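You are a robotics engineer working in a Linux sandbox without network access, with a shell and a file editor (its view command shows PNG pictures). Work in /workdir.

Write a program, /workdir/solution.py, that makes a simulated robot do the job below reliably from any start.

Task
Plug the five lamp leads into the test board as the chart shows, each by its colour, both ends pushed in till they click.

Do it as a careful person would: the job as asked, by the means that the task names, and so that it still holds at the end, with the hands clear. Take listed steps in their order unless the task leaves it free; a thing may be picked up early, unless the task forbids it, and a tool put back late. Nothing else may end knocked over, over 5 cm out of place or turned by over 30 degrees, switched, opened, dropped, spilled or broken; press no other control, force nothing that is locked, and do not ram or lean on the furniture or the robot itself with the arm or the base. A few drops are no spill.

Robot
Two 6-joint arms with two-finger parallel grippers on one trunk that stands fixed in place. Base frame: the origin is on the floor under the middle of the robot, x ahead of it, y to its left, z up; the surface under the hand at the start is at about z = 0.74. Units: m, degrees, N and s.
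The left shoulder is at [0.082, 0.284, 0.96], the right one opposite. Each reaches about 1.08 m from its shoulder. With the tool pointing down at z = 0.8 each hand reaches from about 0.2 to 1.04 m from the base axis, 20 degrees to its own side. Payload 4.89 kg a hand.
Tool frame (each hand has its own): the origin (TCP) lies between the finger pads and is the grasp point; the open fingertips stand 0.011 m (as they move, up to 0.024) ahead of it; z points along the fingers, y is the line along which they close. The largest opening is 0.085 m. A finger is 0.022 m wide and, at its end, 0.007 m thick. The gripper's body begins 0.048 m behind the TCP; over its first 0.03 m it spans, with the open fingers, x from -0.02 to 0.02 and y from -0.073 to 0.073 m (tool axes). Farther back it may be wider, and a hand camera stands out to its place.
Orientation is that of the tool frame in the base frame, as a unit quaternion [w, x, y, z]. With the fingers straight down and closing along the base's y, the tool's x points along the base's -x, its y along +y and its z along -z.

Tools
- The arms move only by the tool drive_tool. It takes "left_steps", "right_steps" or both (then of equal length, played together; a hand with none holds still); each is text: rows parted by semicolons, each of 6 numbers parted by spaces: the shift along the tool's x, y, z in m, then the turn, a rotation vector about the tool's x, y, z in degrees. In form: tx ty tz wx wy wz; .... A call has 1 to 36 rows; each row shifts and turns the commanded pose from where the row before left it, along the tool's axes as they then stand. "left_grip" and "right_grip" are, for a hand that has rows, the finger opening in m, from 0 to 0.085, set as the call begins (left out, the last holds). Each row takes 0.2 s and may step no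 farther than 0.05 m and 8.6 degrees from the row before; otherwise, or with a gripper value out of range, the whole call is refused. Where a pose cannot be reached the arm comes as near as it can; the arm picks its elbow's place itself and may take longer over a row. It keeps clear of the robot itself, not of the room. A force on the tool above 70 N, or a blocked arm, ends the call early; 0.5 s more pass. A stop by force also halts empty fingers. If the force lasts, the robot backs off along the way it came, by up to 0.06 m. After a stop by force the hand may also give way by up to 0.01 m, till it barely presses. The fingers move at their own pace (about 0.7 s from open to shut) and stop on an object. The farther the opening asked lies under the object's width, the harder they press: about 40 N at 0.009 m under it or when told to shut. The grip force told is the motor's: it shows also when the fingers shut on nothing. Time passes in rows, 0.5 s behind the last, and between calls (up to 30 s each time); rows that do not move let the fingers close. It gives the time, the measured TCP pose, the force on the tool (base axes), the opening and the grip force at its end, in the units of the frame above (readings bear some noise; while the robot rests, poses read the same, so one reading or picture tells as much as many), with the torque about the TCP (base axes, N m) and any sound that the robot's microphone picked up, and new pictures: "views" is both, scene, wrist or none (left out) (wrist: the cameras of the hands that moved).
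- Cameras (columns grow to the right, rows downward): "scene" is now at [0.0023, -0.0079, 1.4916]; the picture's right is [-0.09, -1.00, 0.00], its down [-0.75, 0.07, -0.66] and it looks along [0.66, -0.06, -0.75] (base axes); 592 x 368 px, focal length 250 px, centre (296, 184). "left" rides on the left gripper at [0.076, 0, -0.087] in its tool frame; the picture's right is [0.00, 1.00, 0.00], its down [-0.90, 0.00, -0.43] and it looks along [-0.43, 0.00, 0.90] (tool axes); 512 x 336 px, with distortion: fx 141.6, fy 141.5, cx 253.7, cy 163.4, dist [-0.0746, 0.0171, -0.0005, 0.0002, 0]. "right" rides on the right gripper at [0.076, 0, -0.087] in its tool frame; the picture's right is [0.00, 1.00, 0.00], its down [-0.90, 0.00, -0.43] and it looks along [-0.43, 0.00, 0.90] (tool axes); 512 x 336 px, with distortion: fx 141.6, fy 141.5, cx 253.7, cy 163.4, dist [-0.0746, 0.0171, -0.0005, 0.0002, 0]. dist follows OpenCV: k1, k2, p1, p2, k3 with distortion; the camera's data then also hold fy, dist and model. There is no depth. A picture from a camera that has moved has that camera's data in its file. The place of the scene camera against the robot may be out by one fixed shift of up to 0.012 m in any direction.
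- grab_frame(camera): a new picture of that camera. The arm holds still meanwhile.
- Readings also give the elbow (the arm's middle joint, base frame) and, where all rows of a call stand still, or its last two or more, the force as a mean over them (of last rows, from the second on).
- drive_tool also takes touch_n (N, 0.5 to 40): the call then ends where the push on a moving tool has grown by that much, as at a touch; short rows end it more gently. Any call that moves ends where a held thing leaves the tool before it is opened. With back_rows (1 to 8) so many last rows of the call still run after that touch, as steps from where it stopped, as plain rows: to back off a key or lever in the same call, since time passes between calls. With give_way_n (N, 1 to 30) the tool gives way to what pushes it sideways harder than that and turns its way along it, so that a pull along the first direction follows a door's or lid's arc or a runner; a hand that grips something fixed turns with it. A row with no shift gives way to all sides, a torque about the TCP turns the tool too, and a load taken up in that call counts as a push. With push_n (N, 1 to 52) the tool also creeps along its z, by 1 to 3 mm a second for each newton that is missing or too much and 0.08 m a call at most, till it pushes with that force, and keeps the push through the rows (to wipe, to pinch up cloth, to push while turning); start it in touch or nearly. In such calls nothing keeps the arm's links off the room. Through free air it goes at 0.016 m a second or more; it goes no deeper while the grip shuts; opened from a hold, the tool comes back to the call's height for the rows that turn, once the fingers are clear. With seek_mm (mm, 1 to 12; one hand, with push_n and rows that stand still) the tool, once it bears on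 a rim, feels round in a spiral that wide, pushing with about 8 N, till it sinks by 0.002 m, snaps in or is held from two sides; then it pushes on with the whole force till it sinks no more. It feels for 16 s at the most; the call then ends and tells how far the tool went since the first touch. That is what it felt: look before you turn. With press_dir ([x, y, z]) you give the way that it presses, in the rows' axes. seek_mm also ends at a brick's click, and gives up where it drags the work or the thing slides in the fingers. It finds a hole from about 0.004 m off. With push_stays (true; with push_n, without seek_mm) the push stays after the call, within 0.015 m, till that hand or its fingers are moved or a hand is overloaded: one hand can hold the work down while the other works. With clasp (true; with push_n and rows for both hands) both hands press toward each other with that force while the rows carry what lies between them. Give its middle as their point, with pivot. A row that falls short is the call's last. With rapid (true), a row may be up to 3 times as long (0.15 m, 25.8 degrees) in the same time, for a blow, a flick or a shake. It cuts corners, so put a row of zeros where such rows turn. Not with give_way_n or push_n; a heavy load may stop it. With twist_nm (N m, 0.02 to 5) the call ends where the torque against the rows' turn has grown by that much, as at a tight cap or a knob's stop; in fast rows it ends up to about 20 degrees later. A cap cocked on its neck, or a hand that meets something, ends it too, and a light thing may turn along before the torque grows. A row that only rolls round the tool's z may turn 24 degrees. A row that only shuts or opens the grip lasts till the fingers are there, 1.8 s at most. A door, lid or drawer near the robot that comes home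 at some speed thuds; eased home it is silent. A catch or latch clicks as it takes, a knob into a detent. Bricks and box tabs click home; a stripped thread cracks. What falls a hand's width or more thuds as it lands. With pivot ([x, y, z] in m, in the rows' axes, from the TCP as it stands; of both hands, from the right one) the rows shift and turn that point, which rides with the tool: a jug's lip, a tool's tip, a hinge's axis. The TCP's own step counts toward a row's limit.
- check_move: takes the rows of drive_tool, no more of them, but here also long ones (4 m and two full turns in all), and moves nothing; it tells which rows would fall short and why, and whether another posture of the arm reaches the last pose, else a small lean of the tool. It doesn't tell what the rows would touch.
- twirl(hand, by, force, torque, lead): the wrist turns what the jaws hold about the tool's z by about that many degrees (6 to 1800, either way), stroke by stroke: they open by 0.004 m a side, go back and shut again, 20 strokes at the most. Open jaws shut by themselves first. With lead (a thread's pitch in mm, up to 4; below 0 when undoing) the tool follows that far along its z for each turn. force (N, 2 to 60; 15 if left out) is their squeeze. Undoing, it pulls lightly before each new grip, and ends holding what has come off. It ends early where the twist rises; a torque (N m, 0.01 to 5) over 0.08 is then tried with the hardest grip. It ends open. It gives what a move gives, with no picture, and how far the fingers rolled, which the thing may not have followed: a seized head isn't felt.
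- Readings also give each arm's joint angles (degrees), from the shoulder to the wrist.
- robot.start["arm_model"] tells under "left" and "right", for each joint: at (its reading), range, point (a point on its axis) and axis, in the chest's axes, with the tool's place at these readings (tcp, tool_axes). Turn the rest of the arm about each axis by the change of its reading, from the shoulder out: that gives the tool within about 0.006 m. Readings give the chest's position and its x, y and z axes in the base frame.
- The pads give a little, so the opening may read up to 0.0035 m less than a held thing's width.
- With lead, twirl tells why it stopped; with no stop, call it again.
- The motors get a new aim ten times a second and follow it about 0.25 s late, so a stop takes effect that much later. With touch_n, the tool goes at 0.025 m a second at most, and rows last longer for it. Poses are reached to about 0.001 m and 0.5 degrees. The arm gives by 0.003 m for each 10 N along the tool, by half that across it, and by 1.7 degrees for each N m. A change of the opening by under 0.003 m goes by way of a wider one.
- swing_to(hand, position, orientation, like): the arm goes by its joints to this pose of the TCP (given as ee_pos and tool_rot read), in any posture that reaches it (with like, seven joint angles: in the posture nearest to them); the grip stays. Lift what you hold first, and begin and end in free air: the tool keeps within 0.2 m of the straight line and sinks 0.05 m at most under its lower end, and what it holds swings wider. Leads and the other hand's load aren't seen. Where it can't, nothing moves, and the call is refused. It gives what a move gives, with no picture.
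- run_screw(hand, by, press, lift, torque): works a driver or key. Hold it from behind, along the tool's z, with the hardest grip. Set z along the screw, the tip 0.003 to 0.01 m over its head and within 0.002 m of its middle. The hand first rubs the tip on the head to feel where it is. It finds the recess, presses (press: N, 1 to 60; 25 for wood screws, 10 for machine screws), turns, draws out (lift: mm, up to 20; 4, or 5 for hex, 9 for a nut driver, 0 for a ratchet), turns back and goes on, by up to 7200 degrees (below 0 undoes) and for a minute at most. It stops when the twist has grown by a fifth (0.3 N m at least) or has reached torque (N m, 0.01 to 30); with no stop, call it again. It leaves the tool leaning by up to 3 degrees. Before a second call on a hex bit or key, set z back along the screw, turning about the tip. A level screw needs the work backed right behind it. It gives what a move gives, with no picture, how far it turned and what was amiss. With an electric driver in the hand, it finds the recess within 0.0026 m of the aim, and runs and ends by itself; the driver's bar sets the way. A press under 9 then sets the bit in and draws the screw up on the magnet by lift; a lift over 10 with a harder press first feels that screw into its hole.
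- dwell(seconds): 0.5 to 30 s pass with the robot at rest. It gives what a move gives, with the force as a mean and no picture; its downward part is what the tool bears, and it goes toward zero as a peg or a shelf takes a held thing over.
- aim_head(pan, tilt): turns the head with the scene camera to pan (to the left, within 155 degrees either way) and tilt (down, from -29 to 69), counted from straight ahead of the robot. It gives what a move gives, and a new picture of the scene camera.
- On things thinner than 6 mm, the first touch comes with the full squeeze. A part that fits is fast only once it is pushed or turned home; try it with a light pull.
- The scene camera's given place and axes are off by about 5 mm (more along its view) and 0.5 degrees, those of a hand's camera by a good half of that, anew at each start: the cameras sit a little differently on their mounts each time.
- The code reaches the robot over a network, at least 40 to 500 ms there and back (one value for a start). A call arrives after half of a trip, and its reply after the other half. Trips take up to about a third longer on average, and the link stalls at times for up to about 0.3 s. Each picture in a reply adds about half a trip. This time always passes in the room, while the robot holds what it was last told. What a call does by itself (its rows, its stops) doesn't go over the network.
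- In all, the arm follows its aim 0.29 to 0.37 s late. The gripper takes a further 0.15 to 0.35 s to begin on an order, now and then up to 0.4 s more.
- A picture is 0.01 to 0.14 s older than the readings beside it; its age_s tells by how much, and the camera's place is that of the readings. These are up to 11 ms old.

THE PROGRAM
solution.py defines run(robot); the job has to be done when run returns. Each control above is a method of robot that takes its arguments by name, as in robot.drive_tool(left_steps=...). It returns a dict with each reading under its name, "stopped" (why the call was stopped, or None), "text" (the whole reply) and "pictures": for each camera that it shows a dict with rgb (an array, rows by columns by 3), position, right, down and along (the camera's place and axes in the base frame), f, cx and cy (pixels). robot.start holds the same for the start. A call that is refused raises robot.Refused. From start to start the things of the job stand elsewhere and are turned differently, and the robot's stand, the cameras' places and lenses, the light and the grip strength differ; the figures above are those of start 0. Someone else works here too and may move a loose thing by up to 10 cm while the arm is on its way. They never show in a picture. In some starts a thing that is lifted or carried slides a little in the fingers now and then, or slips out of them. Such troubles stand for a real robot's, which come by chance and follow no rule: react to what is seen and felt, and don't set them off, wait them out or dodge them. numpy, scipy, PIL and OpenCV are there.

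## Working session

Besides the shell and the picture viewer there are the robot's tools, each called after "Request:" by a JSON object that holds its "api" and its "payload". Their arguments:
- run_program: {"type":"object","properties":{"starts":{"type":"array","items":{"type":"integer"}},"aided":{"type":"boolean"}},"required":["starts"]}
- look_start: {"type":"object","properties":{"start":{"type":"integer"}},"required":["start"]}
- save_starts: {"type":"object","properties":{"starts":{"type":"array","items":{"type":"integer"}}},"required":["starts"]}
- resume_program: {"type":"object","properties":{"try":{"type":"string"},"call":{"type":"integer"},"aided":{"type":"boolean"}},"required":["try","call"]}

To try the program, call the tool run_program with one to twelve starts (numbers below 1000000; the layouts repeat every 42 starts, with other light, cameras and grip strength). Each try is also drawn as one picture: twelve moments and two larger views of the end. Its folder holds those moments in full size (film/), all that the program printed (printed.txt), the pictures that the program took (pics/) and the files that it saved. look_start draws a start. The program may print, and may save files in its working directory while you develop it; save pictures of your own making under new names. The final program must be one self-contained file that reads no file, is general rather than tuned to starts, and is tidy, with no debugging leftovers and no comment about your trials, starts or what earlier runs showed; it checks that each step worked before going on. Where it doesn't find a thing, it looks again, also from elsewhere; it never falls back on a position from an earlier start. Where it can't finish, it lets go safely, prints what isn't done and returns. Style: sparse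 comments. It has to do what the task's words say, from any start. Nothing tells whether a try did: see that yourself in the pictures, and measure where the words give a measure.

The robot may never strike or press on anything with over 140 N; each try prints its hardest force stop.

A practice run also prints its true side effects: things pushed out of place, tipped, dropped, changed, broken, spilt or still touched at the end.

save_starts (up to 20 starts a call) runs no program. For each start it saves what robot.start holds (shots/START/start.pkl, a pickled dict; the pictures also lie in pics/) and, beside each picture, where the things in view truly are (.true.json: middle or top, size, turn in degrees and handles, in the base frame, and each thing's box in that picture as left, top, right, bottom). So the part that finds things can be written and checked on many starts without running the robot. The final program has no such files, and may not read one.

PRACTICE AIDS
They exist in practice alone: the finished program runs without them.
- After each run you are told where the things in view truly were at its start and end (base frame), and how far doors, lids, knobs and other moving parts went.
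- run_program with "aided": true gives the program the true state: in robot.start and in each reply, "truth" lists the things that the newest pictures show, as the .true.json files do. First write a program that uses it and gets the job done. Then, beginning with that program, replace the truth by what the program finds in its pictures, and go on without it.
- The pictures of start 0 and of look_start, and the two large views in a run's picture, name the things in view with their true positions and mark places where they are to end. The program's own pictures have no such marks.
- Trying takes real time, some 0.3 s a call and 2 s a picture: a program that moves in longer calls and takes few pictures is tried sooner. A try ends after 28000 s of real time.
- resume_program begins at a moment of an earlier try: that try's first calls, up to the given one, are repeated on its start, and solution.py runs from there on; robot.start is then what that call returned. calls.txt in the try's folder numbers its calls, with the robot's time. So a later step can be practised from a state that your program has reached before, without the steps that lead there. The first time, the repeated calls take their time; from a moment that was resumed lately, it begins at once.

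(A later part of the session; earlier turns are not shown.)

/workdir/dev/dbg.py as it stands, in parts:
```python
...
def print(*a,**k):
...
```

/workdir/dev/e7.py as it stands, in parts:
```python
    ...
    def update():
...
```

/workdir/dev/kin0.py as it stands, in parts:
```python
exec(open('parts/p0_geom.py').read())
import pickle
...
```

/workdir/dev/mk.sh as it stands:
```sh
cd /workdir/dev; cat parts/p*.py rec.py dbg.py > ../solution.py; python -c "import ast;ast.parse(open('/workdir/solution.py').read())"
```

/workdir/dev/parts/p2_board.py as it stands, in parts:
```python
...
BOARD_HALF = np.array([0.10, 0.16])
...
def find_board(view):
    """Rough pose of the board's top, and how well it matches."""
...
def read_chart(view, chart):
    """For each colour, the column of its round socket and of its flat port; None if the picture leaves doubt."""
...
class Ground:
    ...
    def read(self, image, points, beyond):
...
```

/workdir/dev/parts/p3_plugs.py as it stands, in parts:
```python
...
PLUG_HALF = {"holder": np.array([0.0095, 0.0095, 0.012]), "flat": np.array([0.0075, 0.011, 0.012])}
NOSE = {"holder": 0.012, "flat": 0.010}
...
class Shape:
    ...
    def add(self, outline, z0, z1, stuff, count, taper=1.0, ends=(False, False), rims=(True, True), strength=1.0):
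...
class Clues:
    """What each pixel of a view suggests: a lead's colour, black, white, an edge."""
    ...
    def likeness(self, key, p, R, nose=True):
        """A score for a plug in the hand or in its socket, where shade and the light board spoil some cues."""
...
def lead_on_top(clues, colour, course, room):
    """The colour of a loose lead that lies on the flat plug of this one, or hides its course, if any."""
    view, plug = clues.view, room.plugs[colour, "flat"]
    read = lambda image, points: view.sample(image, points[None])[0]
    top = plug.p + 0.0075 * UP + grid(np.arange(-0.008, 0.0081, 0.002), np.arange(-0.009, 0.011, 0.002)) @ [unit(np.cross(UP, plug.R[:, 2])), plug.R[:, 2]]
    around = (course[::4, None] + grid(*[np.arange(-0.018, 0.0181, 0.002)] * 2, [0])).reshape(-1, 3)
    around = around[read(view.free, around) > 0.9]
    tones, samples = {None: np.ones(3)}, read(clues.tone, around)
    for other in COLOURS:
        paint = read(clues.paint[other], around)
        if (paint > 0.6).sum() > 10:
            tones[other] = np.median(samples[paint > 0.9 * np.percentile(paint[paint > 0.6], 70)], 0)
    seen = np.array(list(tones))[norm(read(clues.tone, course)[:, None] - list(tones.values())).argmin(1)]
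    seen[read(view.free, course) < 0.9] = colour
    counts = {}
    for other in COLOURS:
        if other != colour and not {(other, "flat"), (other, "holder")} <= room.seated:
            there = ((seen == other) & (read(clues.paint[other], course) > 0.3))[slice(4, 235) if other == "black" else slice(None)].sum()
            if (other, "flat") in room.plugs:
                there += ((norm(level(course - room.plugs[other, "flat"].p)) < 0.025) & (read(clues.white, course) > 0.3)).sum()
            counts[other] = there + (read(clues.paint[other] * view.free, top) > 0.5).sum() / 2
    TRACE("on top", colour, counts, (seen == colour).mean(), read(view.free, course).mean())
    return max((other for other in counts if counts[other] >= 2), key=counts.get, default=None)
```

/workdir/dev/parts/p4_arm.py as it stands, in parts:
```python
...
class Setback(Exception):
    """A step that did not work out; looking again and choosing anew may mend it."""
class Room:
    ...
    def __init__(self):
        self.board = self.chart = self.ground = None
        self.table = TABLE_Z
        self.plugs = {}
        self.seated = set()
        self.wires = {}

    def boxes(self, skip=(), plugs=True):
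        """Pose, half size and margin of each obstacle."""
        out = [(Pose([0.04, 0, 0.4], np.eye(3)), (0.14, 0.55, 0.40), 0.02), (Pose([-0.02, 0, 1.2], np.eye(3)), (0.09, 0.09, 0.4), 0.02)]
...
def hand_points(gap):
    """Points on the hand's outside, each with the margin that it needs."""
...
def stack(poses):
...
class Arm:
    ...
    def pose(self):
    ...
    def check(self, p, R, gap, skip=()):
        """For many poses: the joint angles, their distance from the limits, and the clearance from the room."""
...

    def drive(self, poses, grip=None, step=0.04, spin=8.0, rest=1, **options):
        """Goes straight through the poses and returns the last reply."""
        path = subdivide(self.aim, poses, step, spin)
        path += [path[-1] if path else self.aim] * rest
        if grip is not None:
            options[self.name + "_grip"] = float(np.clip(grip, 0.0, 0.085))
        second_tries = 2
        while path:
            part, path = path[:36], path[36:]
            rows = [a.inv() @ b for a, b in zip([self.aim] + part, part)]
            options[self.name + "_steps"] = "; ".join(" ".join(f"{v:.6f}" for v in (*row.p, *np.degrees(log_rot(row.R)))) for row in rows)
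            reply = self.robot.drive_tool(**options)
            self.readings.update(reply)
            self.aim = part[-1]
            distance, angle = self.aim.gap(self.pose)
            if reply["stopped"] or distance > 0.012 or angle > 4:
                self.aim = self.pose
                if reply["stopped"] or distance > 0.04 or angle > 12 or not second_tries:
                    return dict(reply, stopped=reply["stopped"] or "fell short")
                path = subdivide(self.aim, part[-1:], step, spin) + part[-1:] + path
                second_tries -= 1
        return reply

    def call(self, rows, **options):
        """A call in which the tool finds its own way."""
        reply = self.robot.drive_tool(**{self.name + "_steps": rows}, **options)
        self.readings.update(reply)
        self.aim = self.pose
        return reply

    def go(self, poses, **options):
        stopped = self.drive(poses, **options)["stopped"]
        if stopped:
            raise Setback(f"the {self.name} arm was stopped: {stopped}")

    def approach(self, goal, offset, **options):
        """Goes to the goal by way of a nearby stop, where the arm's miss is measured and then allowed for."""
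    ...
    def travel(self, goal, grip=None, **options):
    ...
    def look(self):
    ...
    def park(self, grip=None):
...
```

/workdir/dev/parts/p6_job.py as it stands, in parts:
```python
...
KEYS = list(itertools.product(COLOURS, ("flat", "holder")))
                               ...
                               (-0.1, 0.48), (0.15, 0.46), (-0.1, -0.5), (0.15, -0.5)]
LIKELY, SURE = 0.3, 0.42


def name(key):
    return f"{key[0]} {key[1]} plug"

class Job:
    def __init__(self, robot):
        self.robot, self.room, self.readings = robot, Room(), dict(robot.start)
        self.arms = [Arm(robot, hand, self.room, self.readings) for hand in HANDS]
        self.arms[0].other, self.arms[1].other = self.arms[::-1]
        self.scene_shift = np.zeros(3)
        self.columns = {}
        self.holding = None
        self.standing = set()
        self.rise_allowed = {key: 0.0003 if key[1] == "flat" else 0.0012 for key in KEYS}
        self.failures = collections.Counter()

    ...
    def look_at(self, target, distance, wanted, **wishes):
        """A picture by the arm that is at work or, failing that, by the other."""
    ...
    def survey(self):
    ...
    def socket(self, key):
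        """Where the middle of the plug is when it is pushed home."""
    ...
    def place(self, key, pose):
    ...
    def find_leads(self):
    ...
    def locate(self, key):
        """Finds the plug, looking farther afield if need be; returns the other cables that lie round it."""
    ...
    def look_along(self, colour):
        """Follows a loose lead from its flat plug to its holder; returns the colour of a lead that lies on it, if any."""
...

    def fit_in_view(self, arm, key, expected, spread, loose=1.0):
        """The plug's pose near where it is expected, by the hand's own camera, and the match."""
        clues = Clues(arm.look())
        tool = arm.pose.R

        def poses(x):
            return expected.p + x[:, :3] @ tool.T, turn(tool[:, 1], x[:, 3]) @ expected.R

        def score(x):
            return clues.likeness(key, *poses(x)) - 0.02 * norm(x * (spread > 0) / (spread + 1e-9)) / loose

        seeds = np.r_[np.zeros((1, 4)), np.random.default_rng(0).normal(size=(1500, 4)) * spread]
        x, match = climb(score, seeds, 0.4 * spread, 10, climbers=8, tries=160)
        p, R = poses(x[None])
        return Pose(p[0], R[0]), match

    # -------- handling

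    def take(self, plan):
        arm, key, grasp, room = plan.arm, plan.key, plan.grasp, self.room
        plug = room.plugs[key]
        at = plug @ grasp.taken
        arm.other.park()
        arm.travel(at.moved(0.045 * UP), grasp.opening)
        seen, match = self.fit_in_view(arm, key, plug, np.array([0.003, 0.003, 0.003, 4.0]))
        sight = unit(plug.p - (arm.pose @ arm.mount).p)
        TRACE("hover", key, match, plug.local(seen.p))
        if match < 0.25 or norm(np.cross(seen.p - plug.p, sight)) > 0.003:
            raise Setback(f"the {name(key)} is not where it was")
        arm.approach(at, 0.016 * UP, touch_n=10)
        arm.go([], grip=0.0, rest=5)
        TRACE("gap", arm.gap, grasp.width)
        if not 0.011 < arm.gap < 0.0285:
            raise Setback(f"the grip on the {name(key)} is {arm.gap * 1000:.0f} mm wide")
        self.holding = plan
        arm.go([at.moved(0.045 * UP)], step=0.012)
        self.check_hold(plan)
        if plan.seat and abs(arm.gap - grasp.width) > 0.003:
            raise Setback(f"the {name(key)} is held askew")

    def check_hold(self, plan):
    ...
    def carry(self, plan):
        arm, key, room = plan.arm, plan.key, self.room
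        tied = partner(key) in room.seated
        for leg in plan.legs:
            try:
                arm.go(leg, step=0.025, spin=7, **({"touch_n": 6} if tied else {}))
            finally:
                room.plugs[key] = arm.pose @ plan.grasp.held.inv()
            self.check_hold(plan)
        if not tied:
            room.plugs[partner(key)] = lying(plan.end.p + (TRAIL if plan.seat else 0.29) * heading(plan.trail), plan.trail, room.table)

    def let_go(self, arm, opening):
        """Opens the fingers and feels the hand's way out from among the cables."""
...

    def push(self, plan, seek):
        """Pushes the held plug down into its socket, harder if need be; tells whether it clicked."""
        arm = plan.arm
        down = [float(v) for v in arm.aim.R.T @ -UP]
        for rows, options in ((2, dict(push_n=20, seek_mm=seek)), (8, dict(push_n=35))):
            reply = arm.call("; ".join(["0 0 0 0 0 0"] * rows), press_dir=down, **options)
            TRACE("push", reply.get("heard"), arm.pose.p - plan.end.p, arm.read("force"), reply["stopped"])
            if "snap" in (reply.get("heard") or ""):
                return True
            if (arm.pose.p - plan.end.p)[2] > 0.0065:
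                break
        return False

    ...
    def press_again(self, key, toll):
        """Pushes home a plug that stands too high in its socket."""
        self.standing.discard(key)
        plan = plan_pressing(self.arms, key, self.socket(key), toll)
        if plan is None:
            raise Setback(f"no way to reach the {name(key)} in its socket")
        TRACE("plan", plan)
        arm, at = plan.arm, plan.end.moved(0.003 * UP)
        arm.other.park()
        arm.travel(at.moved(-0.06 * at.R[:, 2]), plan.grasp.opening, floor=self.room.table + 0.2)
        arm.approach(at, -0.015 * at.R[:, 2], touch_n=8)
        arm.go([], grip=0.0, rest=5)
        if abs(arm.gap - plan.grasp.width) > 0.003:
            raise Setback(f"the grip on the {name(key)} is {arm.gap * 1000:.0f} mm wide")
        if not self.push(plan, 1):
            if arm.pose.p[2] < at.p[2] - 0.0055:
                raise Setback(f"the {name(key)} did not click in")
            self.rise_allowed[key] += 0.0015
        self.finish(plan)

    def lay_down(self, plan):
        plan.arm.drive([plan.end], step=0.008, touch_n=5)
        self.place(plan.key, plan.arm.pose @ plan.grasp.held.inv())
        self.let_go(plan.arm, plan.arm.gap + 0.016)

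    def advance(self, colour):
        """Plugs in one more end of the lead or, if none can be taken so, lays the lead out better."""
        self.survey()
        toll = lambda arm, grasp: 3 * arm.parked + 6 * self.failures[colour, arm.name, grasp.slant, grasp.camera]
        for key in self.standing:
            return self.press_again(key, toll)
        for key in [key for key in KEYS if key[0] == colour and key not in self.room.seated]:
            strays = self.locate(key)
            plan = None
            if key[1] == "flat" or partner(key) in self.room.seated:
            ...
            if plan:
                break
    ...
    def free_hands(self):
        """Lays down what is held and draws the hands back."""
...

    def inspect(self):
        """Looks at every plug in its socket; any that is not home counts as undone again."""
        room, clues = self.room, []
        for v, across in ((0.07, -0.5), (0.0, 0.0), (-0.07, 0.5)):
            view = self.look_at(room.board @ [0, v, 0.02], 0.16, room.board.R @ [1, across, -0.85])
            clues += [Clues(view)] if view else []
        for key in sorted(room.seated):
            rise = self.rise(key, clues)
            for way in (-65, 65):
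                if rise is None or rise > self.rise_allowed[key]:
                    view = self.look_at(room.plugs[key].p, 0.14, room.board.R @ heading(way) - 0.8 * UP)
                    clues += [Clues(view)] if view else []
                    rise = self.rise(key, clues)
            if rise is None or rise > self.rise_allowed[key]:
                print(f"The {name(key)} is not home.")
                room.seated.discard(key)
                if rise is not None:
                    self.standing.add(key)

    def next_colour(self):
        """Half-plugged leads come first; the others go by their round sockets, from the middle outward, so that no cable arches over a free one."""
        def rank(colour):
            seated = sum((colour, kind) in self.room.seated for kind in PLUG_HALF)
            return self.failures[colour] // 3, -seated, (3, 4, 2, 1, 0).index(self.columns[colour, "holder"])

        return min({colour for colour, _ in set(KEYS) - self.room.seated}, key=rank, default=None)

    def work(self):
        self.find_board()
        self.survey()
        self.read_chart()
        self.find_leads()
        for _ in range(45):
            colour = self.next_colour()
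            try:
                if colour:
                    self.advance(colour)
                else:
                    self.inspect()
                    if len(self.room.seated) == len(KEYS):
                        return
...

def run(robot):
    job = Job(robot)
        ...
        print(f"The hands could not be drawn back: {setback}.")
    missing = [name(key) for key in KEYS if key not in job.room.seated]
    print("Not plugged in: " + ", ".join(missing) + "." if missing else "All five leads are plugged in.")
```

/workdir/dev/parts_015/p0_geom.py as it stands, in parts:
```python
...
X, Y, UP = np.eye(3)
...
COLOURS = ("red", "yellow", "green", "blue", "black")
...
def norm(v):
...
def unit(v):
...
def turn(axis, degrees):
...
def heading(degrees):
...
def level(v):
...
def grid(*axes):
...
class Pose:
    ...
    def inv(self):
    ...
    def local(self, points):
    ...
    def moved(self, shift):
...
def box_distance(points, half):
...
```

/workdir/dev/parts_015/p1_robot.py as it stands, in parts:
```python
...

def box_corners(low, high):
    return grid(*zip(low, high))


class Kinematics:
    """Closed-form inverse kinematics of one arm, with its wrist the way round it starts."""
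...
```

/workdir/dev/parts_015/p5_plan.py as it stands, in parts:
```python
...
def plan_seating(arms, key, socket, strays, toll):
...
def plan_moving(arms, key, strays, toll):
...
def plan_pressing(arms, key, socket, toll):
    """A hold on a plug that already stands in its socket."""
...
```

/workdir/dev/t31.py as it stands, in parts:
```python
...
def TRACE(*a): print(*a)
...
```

```bash
cd /workdir/dev; cat lib.py | head -20; python t32.py
```

```text
import glob,pickle,sys,os,time
for _f in sorted(glob.glob('/workdir/dev/parts/p*.py')): exec(compile(open(_f).read(),_f,'exec'))
def shot(s): return pickle.load(open(f'/workdir/shots/{s}/start.pkl','rb'))
def qpose(l,h):
    q=l[h+'_tool_rot']; return Pose(l[h+'_ee_pos'],Rotation.from_quat([*q[1:],q[0]]).as_matrix())
def loadview(f,fix=None):
    r=pickle.load(open(f,'rb')); h=r['cam']
    if h=='scene': v=View(r['pic'],camera_pose(r['pic']))
    else: v=View(r['pic'],camera_pose(r['pic']),qpose(r['last'],h),r['last'][h+'_finger_gap'])
    v.truth={t['name']:t for t in r['truth'] or []}; v.hand=h; v.rec=r
    return v
def save(ims,cols,out='/workdir/dev/m.png',sc=1):
    ims=[np.clip(i,0,255).astype(np.uint8) for i in ims]
    ims=[np.dstack([i]*3) if i.ndim==2 else i for i in ims]
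    if sc!=1: ims=[cv2.resize(i,None,fx=sc,fy=sc,interpolation=cv2.INTER_CUBIC) for i in ims]
    H=max(i.shape[0] for i in ims);W=max(i.shape[1] for i in ims)
    ims=[np.pad(i,((0,H-i.shape[0]),(0,W-i.shape[1]),(0,0))) for i in ims]
    while len(ims)%cols: ims.append(ims[0]*0)
    cv2.imwrite(out,np.vstack([np.hstack(ims[i:i+cols]) for i in range(0,len(ims),cols)])[...,::-1])
def runviews(d,tag=None,fix=None):
1 blu e13 v1.00  | red e11 v1.00  | bla e11 v1.00 gre5.0 | gre e13 v1.00  | yel e11 v1.00 
3 blu e12 v1.00  | red e12 v1.00  | bla e12 v1.00  | gre e13 v1.00  | yel e11 v1.00 bla9.0
4 blu e12 v1.00  | red e12 v1.00  | bla e11 v1.00  | gre e12 v1.00 bla1.0 | yel e13 v1.00 
5 blu e13 v1.00  | red e11 v1.00  | bla e10 v1.00 gre25.5 | gre e11 v1.00  | yel e12 v1.00 
6 blu e13 v1.00  | red e11 v1.00 blu2.0 | bla e11 v1.00  | gre e12 v1.00 bla4.0 | yel e17 v1.00 
8 blu e12 v1.00  | red e11 v1.00  | bla e12 v1.00  | gre e12 v1.00 bla6.0 | yel e11 v1.00 
9 blu e11 v1.00  | red e13 v1.00  | bla e11 v1.00  | gre e13 v1.00  | yel e11 v1.00 bla7.5
12 blu e13 v1.00 bla3.0 | red e11 v1.00  | bla e11 v1.00 gre8.0 | gre e14 v1.00  | yel e11 v1.00 
16 blu e12 v1.00  | red e12 v1.00  | bla e8 v1.00  | gre e13 v1.00  | yel e11 v1.00 
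18 blu e12 v1.00 red6.0 | red e12 v1.00  | gre e12 v1.00  | yel e11 v1.00 
22 blu e13 v1.00  | red e12 v1.00  | bla e12 v1.00  | gre e13 v1.00  | yel e12 v1.00 
29 blu e13 v1.00 red5.0 | red e12 v1.00  | bla e11 v0.78 gre4.0 | gre e14 v1.00 bla4.0 | yel e12 v1.00 
```

```bash
cd /workdir/dev; cat > /tmp/ed.py <<'E'
import re
def sub(f,a,b,n=1):
    s=open(f).read(); assert s.count(a)==n,(f,a,s.count(a)); open(f,'w').write(s.replace(a,b))
def between(f,a,b,new):
    s=open(f).read(); i=s.index(a); j=s.index(b,i) if b else len(s); open(f,'w').write(s[:i]+new+s[j:])
P0,P1,P2,P3,P4,P5,P6=['/workdir/dev/parts/'+n for n in ('p0_geom.py','p1_robot.py','p2_board.py','p3_plugs.py','p4_arm.py','p5_plan.py','p6_job.py')]
E
cat > /tmp/e1.py <<'E'
exec(open('/tmp/ed.py').read())
sub(P1,'''def box_corners(low, high):
    return grid(*zip(low, high))


''','')
sub(P4,'''        self.wires = {}

''','''        self.wires = {}
        self.sounds = collections.Counter()

''')
sub(P4,'''            reply = self.robot.drive_tool(**options)
            self.readings.update(reply)
            self.aim = part[-1]''','''            reply = self.call(**options)
            self.aim = part[-1]''')
between(P4,'    def call(self, rows, **options):','    def go(self','''    def push(self, seek):
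        """Feels for the hole below and pushes down into it."""
        down = [float(v) for v in self.aim.R.T @ -UP]
        reply = self.call(**{self.name + "_steps": "0 0 0 0 0 0; 0 0 0 0 0 0"}, press_dir=down, push_n=20, seek_mm=seek)
        TRACE("push", reply.get("heard"), self.pose.p, self.read("force"), reply["stopped"])
        self.aim = self.pose

''')
sub(P4,'''    def drive(self, poses, grip=None''','''    def call(self, **options):
        reply = self.robot.drive_tool(**options)
        self.readings.update(reply)
        self.room.sounds.update(sound for sound in ("snap", "pop") if sound in (reply.get("heard") or ""))
        return reply

    def drive(self, poses, grip=None''')
sub(P3,'''        if other != colour and not {(other, "flat"), (other, "holder")} <= room.seated:
''','''        near = other not in room.wires or norm(room.wires[other][:, None] - course).min() < 0.15
        if near and other != colour and not {(other, "flat"), (other, "holder")} <= room.seated:
''')
sub(P6,'''LIKELY, SURE = 0.3, 0.42
''','''LIKELY, SURE = 0.3, 0.42
RISE_ALLOWED = {"holder": 0.0022, "flat": 0.0006}
# Round sockets from the middle outward, each with the one that goes before it, so that no cable arches over a free socket.
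GOES_AFTER = {3: None, 4: 3, 2: None, 1: 2, 0: 1}
''')
sub(P6,'''        self.standing = set()
        self.rise_allowed = {key: 0.0003 if key[1] == "flat" else 0.0012 for key in KEYS}
''','''        self.under = {}
        self.doubted, self.felt = set(), set()
''')
sub(P6,'''    def fit_in_view(self, arm, key, expected, spread, loose=1.0):
        """The plug's pose near where it is expected, by the hand's own camera, and the match."""
        clues = Clues(arm.look())
        tool = arm.pose.R
''','''    def fit_in_view(self, arm, key, expected):
        """The plug's pose near where it is expected, by the hand's own camera, and the match."""
        clues = Clues(arm.look())
        tool, spread = arm.pose.R, np.array([0.003, 0.003, 0.003, 4.0])
''')
sub(P6,"0.02 * norm(x * (spread > 0) / (spread + 1e-9)) / loose","0.02 * norm(x / spread)")
sub(P6,"self.fit_in_view(arm, key, plug, np.array([0.003, 0.003, 0.003, 4.0]))","self.fit_in_view(arm, key, plug)")
sub(P6,'''    # -------- handling
''','''    def slide(self, plan):
        """How far the held plug has slid toward its nose, by the hand's own camera, and the match."""
        expected, slides = plan.arm.pose @ plan.grasp.held.inv(), np.arange(-0.009, 0.0091, 0.0005)
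        match = Clues(plan.arm.look()).likeness(plan.key, expected @ (slides[:, None] * UP), np.tile(expected.R, (len(slides), 1, 1)))
        best = np.argmax(match - (4 if plan.grasp.camera > 0 else 30) * np.abs(slides))
        TRACE("in hand", plan.key, slides[best] * 1000, match[best])
        return slides[best], match[best]

    # -------- handling
''')
sub(P6,'''        for leg in plan.legs:
            try:
                arm.go(leg, step=0.025, spin=7, **({"touch_n": 6} if tied else {}))''','''        among = room.seated and box_distance(room.board.local(room.wires[key[0]])[:, :2], BOARD_HALF).min() < 0.015
        for leg in plan.legs:
            try:
                arm.go(leg, step=0.025, spin=7, **({"touch_n": 6} if tied or among else {}))''')
between(P6,'    def push(self, plan, seek):','    def lay_down(self','''    def rock(self, plan, angle):
        """Rocks a plug that has stuck in its socket away from the hand, takes a fresh hold if the fingers touch the board, and pushes on."""
        arm, mouth = plan.arm, plan.seat @ [0, 0, PLUG_HALF[plan.key[1]][2]]
        rocking = turn(np.cross(-plan.end.R[:, 2], UP), angle)
        goal = Pose(mouth + rocking @ (arm.aim.p - mouth), rocking @ arm.aim.R)
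        _, space, clear = arm.check(*stack([goal.moved(0.005 * UP)]), arm.gap, [plan.key])
        if space[0] > 1 and clear[0] > 0:
            arm.drive([goal], step=0.003, spin=2, rest=2)
        TRACE("rock", angle, space[0], clear[0], (arm.pose @ hand_points(arm.gap)[0])[:, 2].min() - mouth[2])
        if (arm.pose @ hand_points(arm.gap)[0])[:, 2].min() < mouth[2] + 0.001:
            arm.go([], grip=plan.grasp.width + 0.008, rest=3)
            arm.drive([plan.end.moved(0.004 * UP)], step=0.002, spin=3, rest=2, touch_n=10)
            arm.go([], grip=0.0, rest=5)
            self.check_hold(plan)
        arm.push(1)

    def insert(self, plan, seek):
        """Pushes the held plug into the socket below it; tells whether it clicked."""
        arm, sounds = plan.arm, self.room.sounds
        sounds["snap"] = 0
        arm.push(seek)
        TRACE("depth", (arm.pose.p - plan.end.p) * 1000)
        if not sounds["snap"]:
            self.check_hold(plan)
            slide, match = self.slide(plan)
            offset = arm.pose.p - plan.end.p
            askew = np.clip(np.degrees(offset @ unit(level(-plan.end.R[:, 2])) / 0.025), -12, 12)
            for angle in (askew, 8, -15):
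                if match > LIKELY and offset[2] - slide < NOSE[plan.key[1]] - 0.0035 and not sounds["snap"]:
                    self.rock(plan, angle)
        return sounds["snap"] > 0

    def finish(self, plan):
        self.room.seated.add(plan.key)
        self.place(plan.key, plan.seat)
        self.let_go(plan.arm, plan.grasp.width + 0.012)

    def push_home(self, plan):
        arm, key = plan.arm, plan.key
        for seek in (5, 9):
            slide, match = self.slide(plan)
            if match < LIKELY and self.failures[key[0]] < 3:
                raise Setback(f"the {name(key)} has turned in the fingers")
            arm.approach(plan.end.moved((NOSE[key[1]] + slide + 0.004) * UP), 0.01 * UP, touch_n=10)
            self.check_hold(plan)
            if self.insert(plan, seek):
                return self.finish(plan)
            arm.go([arm.aim.moved(0.02 * UP), plan.end.moved(0.04 * UP)], step=0.008, rest=2)
            self.check_hold(plan)
        raise Setback(f"the {name(key)} did not click in")

    def press_again(self, key):
        """Feels for a plug that did not look home in its socket, and pushes it down."""
        plan = plan_pressing(self.arms, key, self.socket(key), self.toll(key[0]))
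        if plan is None:
            raise Setback(f"no way to reach the {name(key)} in its socket")
        TRACE("plan", plan)
        arm, at = plan.arm, plan.end.moved(0.003 * UP)
        self.failures[key[0], arm.name, plan.grasp.slant, plan.grasp.camera] += 1
        arm.other.park()
        arm.travel(at.moved(-0.06 * at.R[:, 2]), plan.grasp.opening, floor=self.room.table + 0.2)
        arm.approach(at, -0.015 * at.R[:, 2], touch_n=8)
        arm.go([], grip=0.0, rest=5)
        if arm.gap < 0.011:
            self.room.seated.discard(key)
        if abs(arm.gap - plan.grasp.width) > 0.003:
            raise Setback(f"the grip on the {name(key)} is {arm.gap * 1000:.0f} mm wide")
        arm.push(1)
        self.felt.add(key)
        self.finish(plan)

''')
between(P6,'    def advance(self, colour):','        TRACE("plan", plan)\n        try:','''    def toll(self, colour):
        """The extra cost of an arm that has far to come and of a hold that has been tried."""
        return lambda arm, grasp: 3 * arm.parked + 6 * self.failures[colour, arm.name, grasp.slant, grasp.camera]

    def advance(self, colour):
        """Plugs in one more end of the lead or, if none can be taken so, lays the lead out better."""
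        self.survey()
        below = [low for low, top in self.under.items() if top == colour]
        self.under = {low: top for low, top in self.under.items() if colour not in (low, top)}
        ends = [key for key in KEYS if key[0] == colour and key not in self.room.seated]
        for key in ends[::-1] if self.failures[colour] % 4 == 3 else ends:
            strays, plan = self.locate(key), None
            if len(ends) == 2 and key[1] == "flat" and self.failures[colour, "covered"] < 3:
                cover = self.look_along(colour)
                # Shade is easily taken for the black lead, so a finding the other way round counts first.
                if cover and not (cover == "black" and cover in below):
                    self.under[colour] = cover
                    self.failures[colour, "covered"] += 1
                    return
            if len(ends) == 1 or key[1] == "flat" and (self.ready(colour) or not below):
                plan = plan_seating(self.arms, key, self.socket(key), strays, self.toll(colour))
            plan = plan or plan_moving(self.arms, key, strays, self.toll(colour))
            if plan:
                break
        else:
            raise Setback(f"no way to take the {colour} lead")
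''')
between(P6,'    def inspect(self):','def run(robot):','''    def inspect(self):
        """Looks at every plug in its socket and notes those that do not look home."""
        room, clues = self.room, []
        if room.sounds.pop("pop", 0):
            self.felt.clear()

        def home(key):
            rise = self.rise(key, clues)
            return key in self.felt if rise is None else rise < RISE_ALLOWED[key[1]] + 0.0015 * (key in self.felt)

        for v, across in ((0.07, -0.5), (0.0, 0.0), (-0.07, 0.5)):
            view = self.look_at(room.board @ [0, v, 0.02], 0.16, room.board.R @ [1, across, -0.85])
            clues += [Clues(view)] if view else []
        for key in sorted(room.seated):
            for way in (-65, 65):
                if not home(key):
                    view = self.look_at(room.plugs[key].p, 0.14, room.board.R @ heading(way) - 0.8 * UP)
                    clues += [Clues(view)] if view else []
                else:
                    break
            else:
                if not home(key):
                    print(f"The {name(key)} does not look home.")
                    self.doubted.add(key)

    def ready(self, colour):
        before = GOES_AFTER[self.columns[colour, "holder"]]
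        return all(key in self.room.seated for key in KEYS if self.columns[key[0], "holder"] == before)

    def next_colour(self):
        """The lead to work on: a half-plugged one, the next in order that lies free, or one that lies on it."""
        def rank(colour):
            seated = sum((colour, kind) in self.room.seated for kind in PLUG_HALF)
            return self.failures[colour] // 3, -seated, not self.ready(colour), colour in self.under, list(GOES_AFTER).index(self.columns[colour, "holder"])

        colour = min({colour for colour, _ in set(KEYS) - self.room.seated}, key=rank, default=None)
        for _ in COLOURS:
            colour = self.under.get(colour, colour)
        return colour

    def work(self):
        self.find_board()
        self.survey()
        self.read_chart()
        self.find_leads()
        for _ in range(50):
            colour = self.next_colour()
            try:
                if self.doubted:
                    self.press_again(self.doubted.pop())
                elif colour and not self.room.sounds["pop"]:
                    self.advance(colour)
                else:
                    self.inspect()
                    if not colour and not self.doubted:
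                        return
            except Setback as setback:
                print(f"Setback: {setback}.")
                self.failures[colour] += 1
                self.free_hands()
        self.inspect()


''')
sub(P6,"if key not in job.room.seated]","if key not in job.room.seated - job.doubted]")
E
python /tmp/e1.py && sh mk.sh; grep -n "box_corners\|\.call(" *.py parts/*.py | grep -v "^x[0-9]"
```

```text
parts/p4_arm.py:188:            reply = self.call(**options)
parts/p4_arm.py:202:        reply = self.call(**{self.name + "_steps": "0 0 0 0 0 0; 0 0 0 0 0 0"}, press_dir=down, push_n=20, seek_mm=seek)
```

```bash
cd /workdir/dev; cat > /tmp/e2.py <<'E'
exec(open('/tmp/ed.py').read())
between(P6,'''            for way in (-65, 65):
                if not home(key):''','    def ready(self','''            for way in (-65, 65, None):
                if home(key):
                    break
                view = way and self.look_at(room.plugs[key].p, 0.14, room.board.R @ heading(way) - 0.8 * UP)
                clues += [Clues(view)] if view else []
            else:
                print(f"The {name(key)} does not look home.")
                self.doubted.add(key)

''')
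E
python /tmp/e2.py; sh mk.sh; cat fake.py | head -60; cat tl.py
```

```text
from lib import *
import json
def truth(s):
    T={}
    for c in ['scene','left','right']:
        for t in json.load(open(f'/workdir/shots/{s}/pics/000_{c}.true.json'))['things']: T[t['name']]=t
    return T
NAME={'holder':' holder plug','flat':' banded flat plug'}
def tpose(T,key):
    t=T[key[0]+NAME[key[1]]]; z=heading(t['yaw']+90)*(1 if key[1]=='holder' else -1)
    return Pose(np.array(t['centre'])-z*NOSE[key[1]]/2,frame(z,UP))
class FR: pass
def world(s):
    r=FR(); r.start=shot(s); room=Room(); rd=dict(r.start)
    arms={h:Arm(r,h,room,rd) for h in HANDS}
    for h in HANDS: rd[h+'_ee_pos']=[0.42,0.66*SIDE[h],1.1]; arms[h].aim=arms[h].pose
    arms['left'].other,arms['right'].other=arms['right'],arms['left']
    T=truth(s)
    b,_=find_board(View(r.start['pictures']['scene'],camera_pose(r.start['pictures']['scene']))); room.board=Pose(b.p,np.eye(3))
    c=T.get('wiring chart')
    if c: yaw=c['yaw']+90; room.chart=chart_pose([*(np.array(c['centre'])-heading(yaw)*0.193/2)[:2],yaw])
    else: room.chart=chart_pose([b.p[0]+0.17,b.p[1],0])
    for col in COLOURS:
        for k in NAME:
            if col+NAME[k] in T: room.plugs[col,k]=tpose(T,(col,k))
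    return room,arms,T
import sys,glob,pickle,numpy as np
# timeline of true plug places near the board
for d in sys.argv[1:]:
    print('==',d); last={}
    for f in sorted(glob.glob(f'/workdir/runs/{d}/v*.pkl'),key=lambda f:int(f.split('/')[-1][1:].split('_')[0])):
        r=pickle.load(open(f,'rb'))
        for t in r['truth'] or []:
            if 'plug' in t['name']:
                c=np.array(t['centre']); p=last.get(t['name'])
                if p is not None and 0.78<p[0][2]<0.795 and np.abs(c-p[0]).max()>0.0012:
                    print(t['name'],p[1],p[0],'->',f.split('/')[-1],r['tag'],c)
                last[t['name']]=(c,f.split('/')[-1])
```

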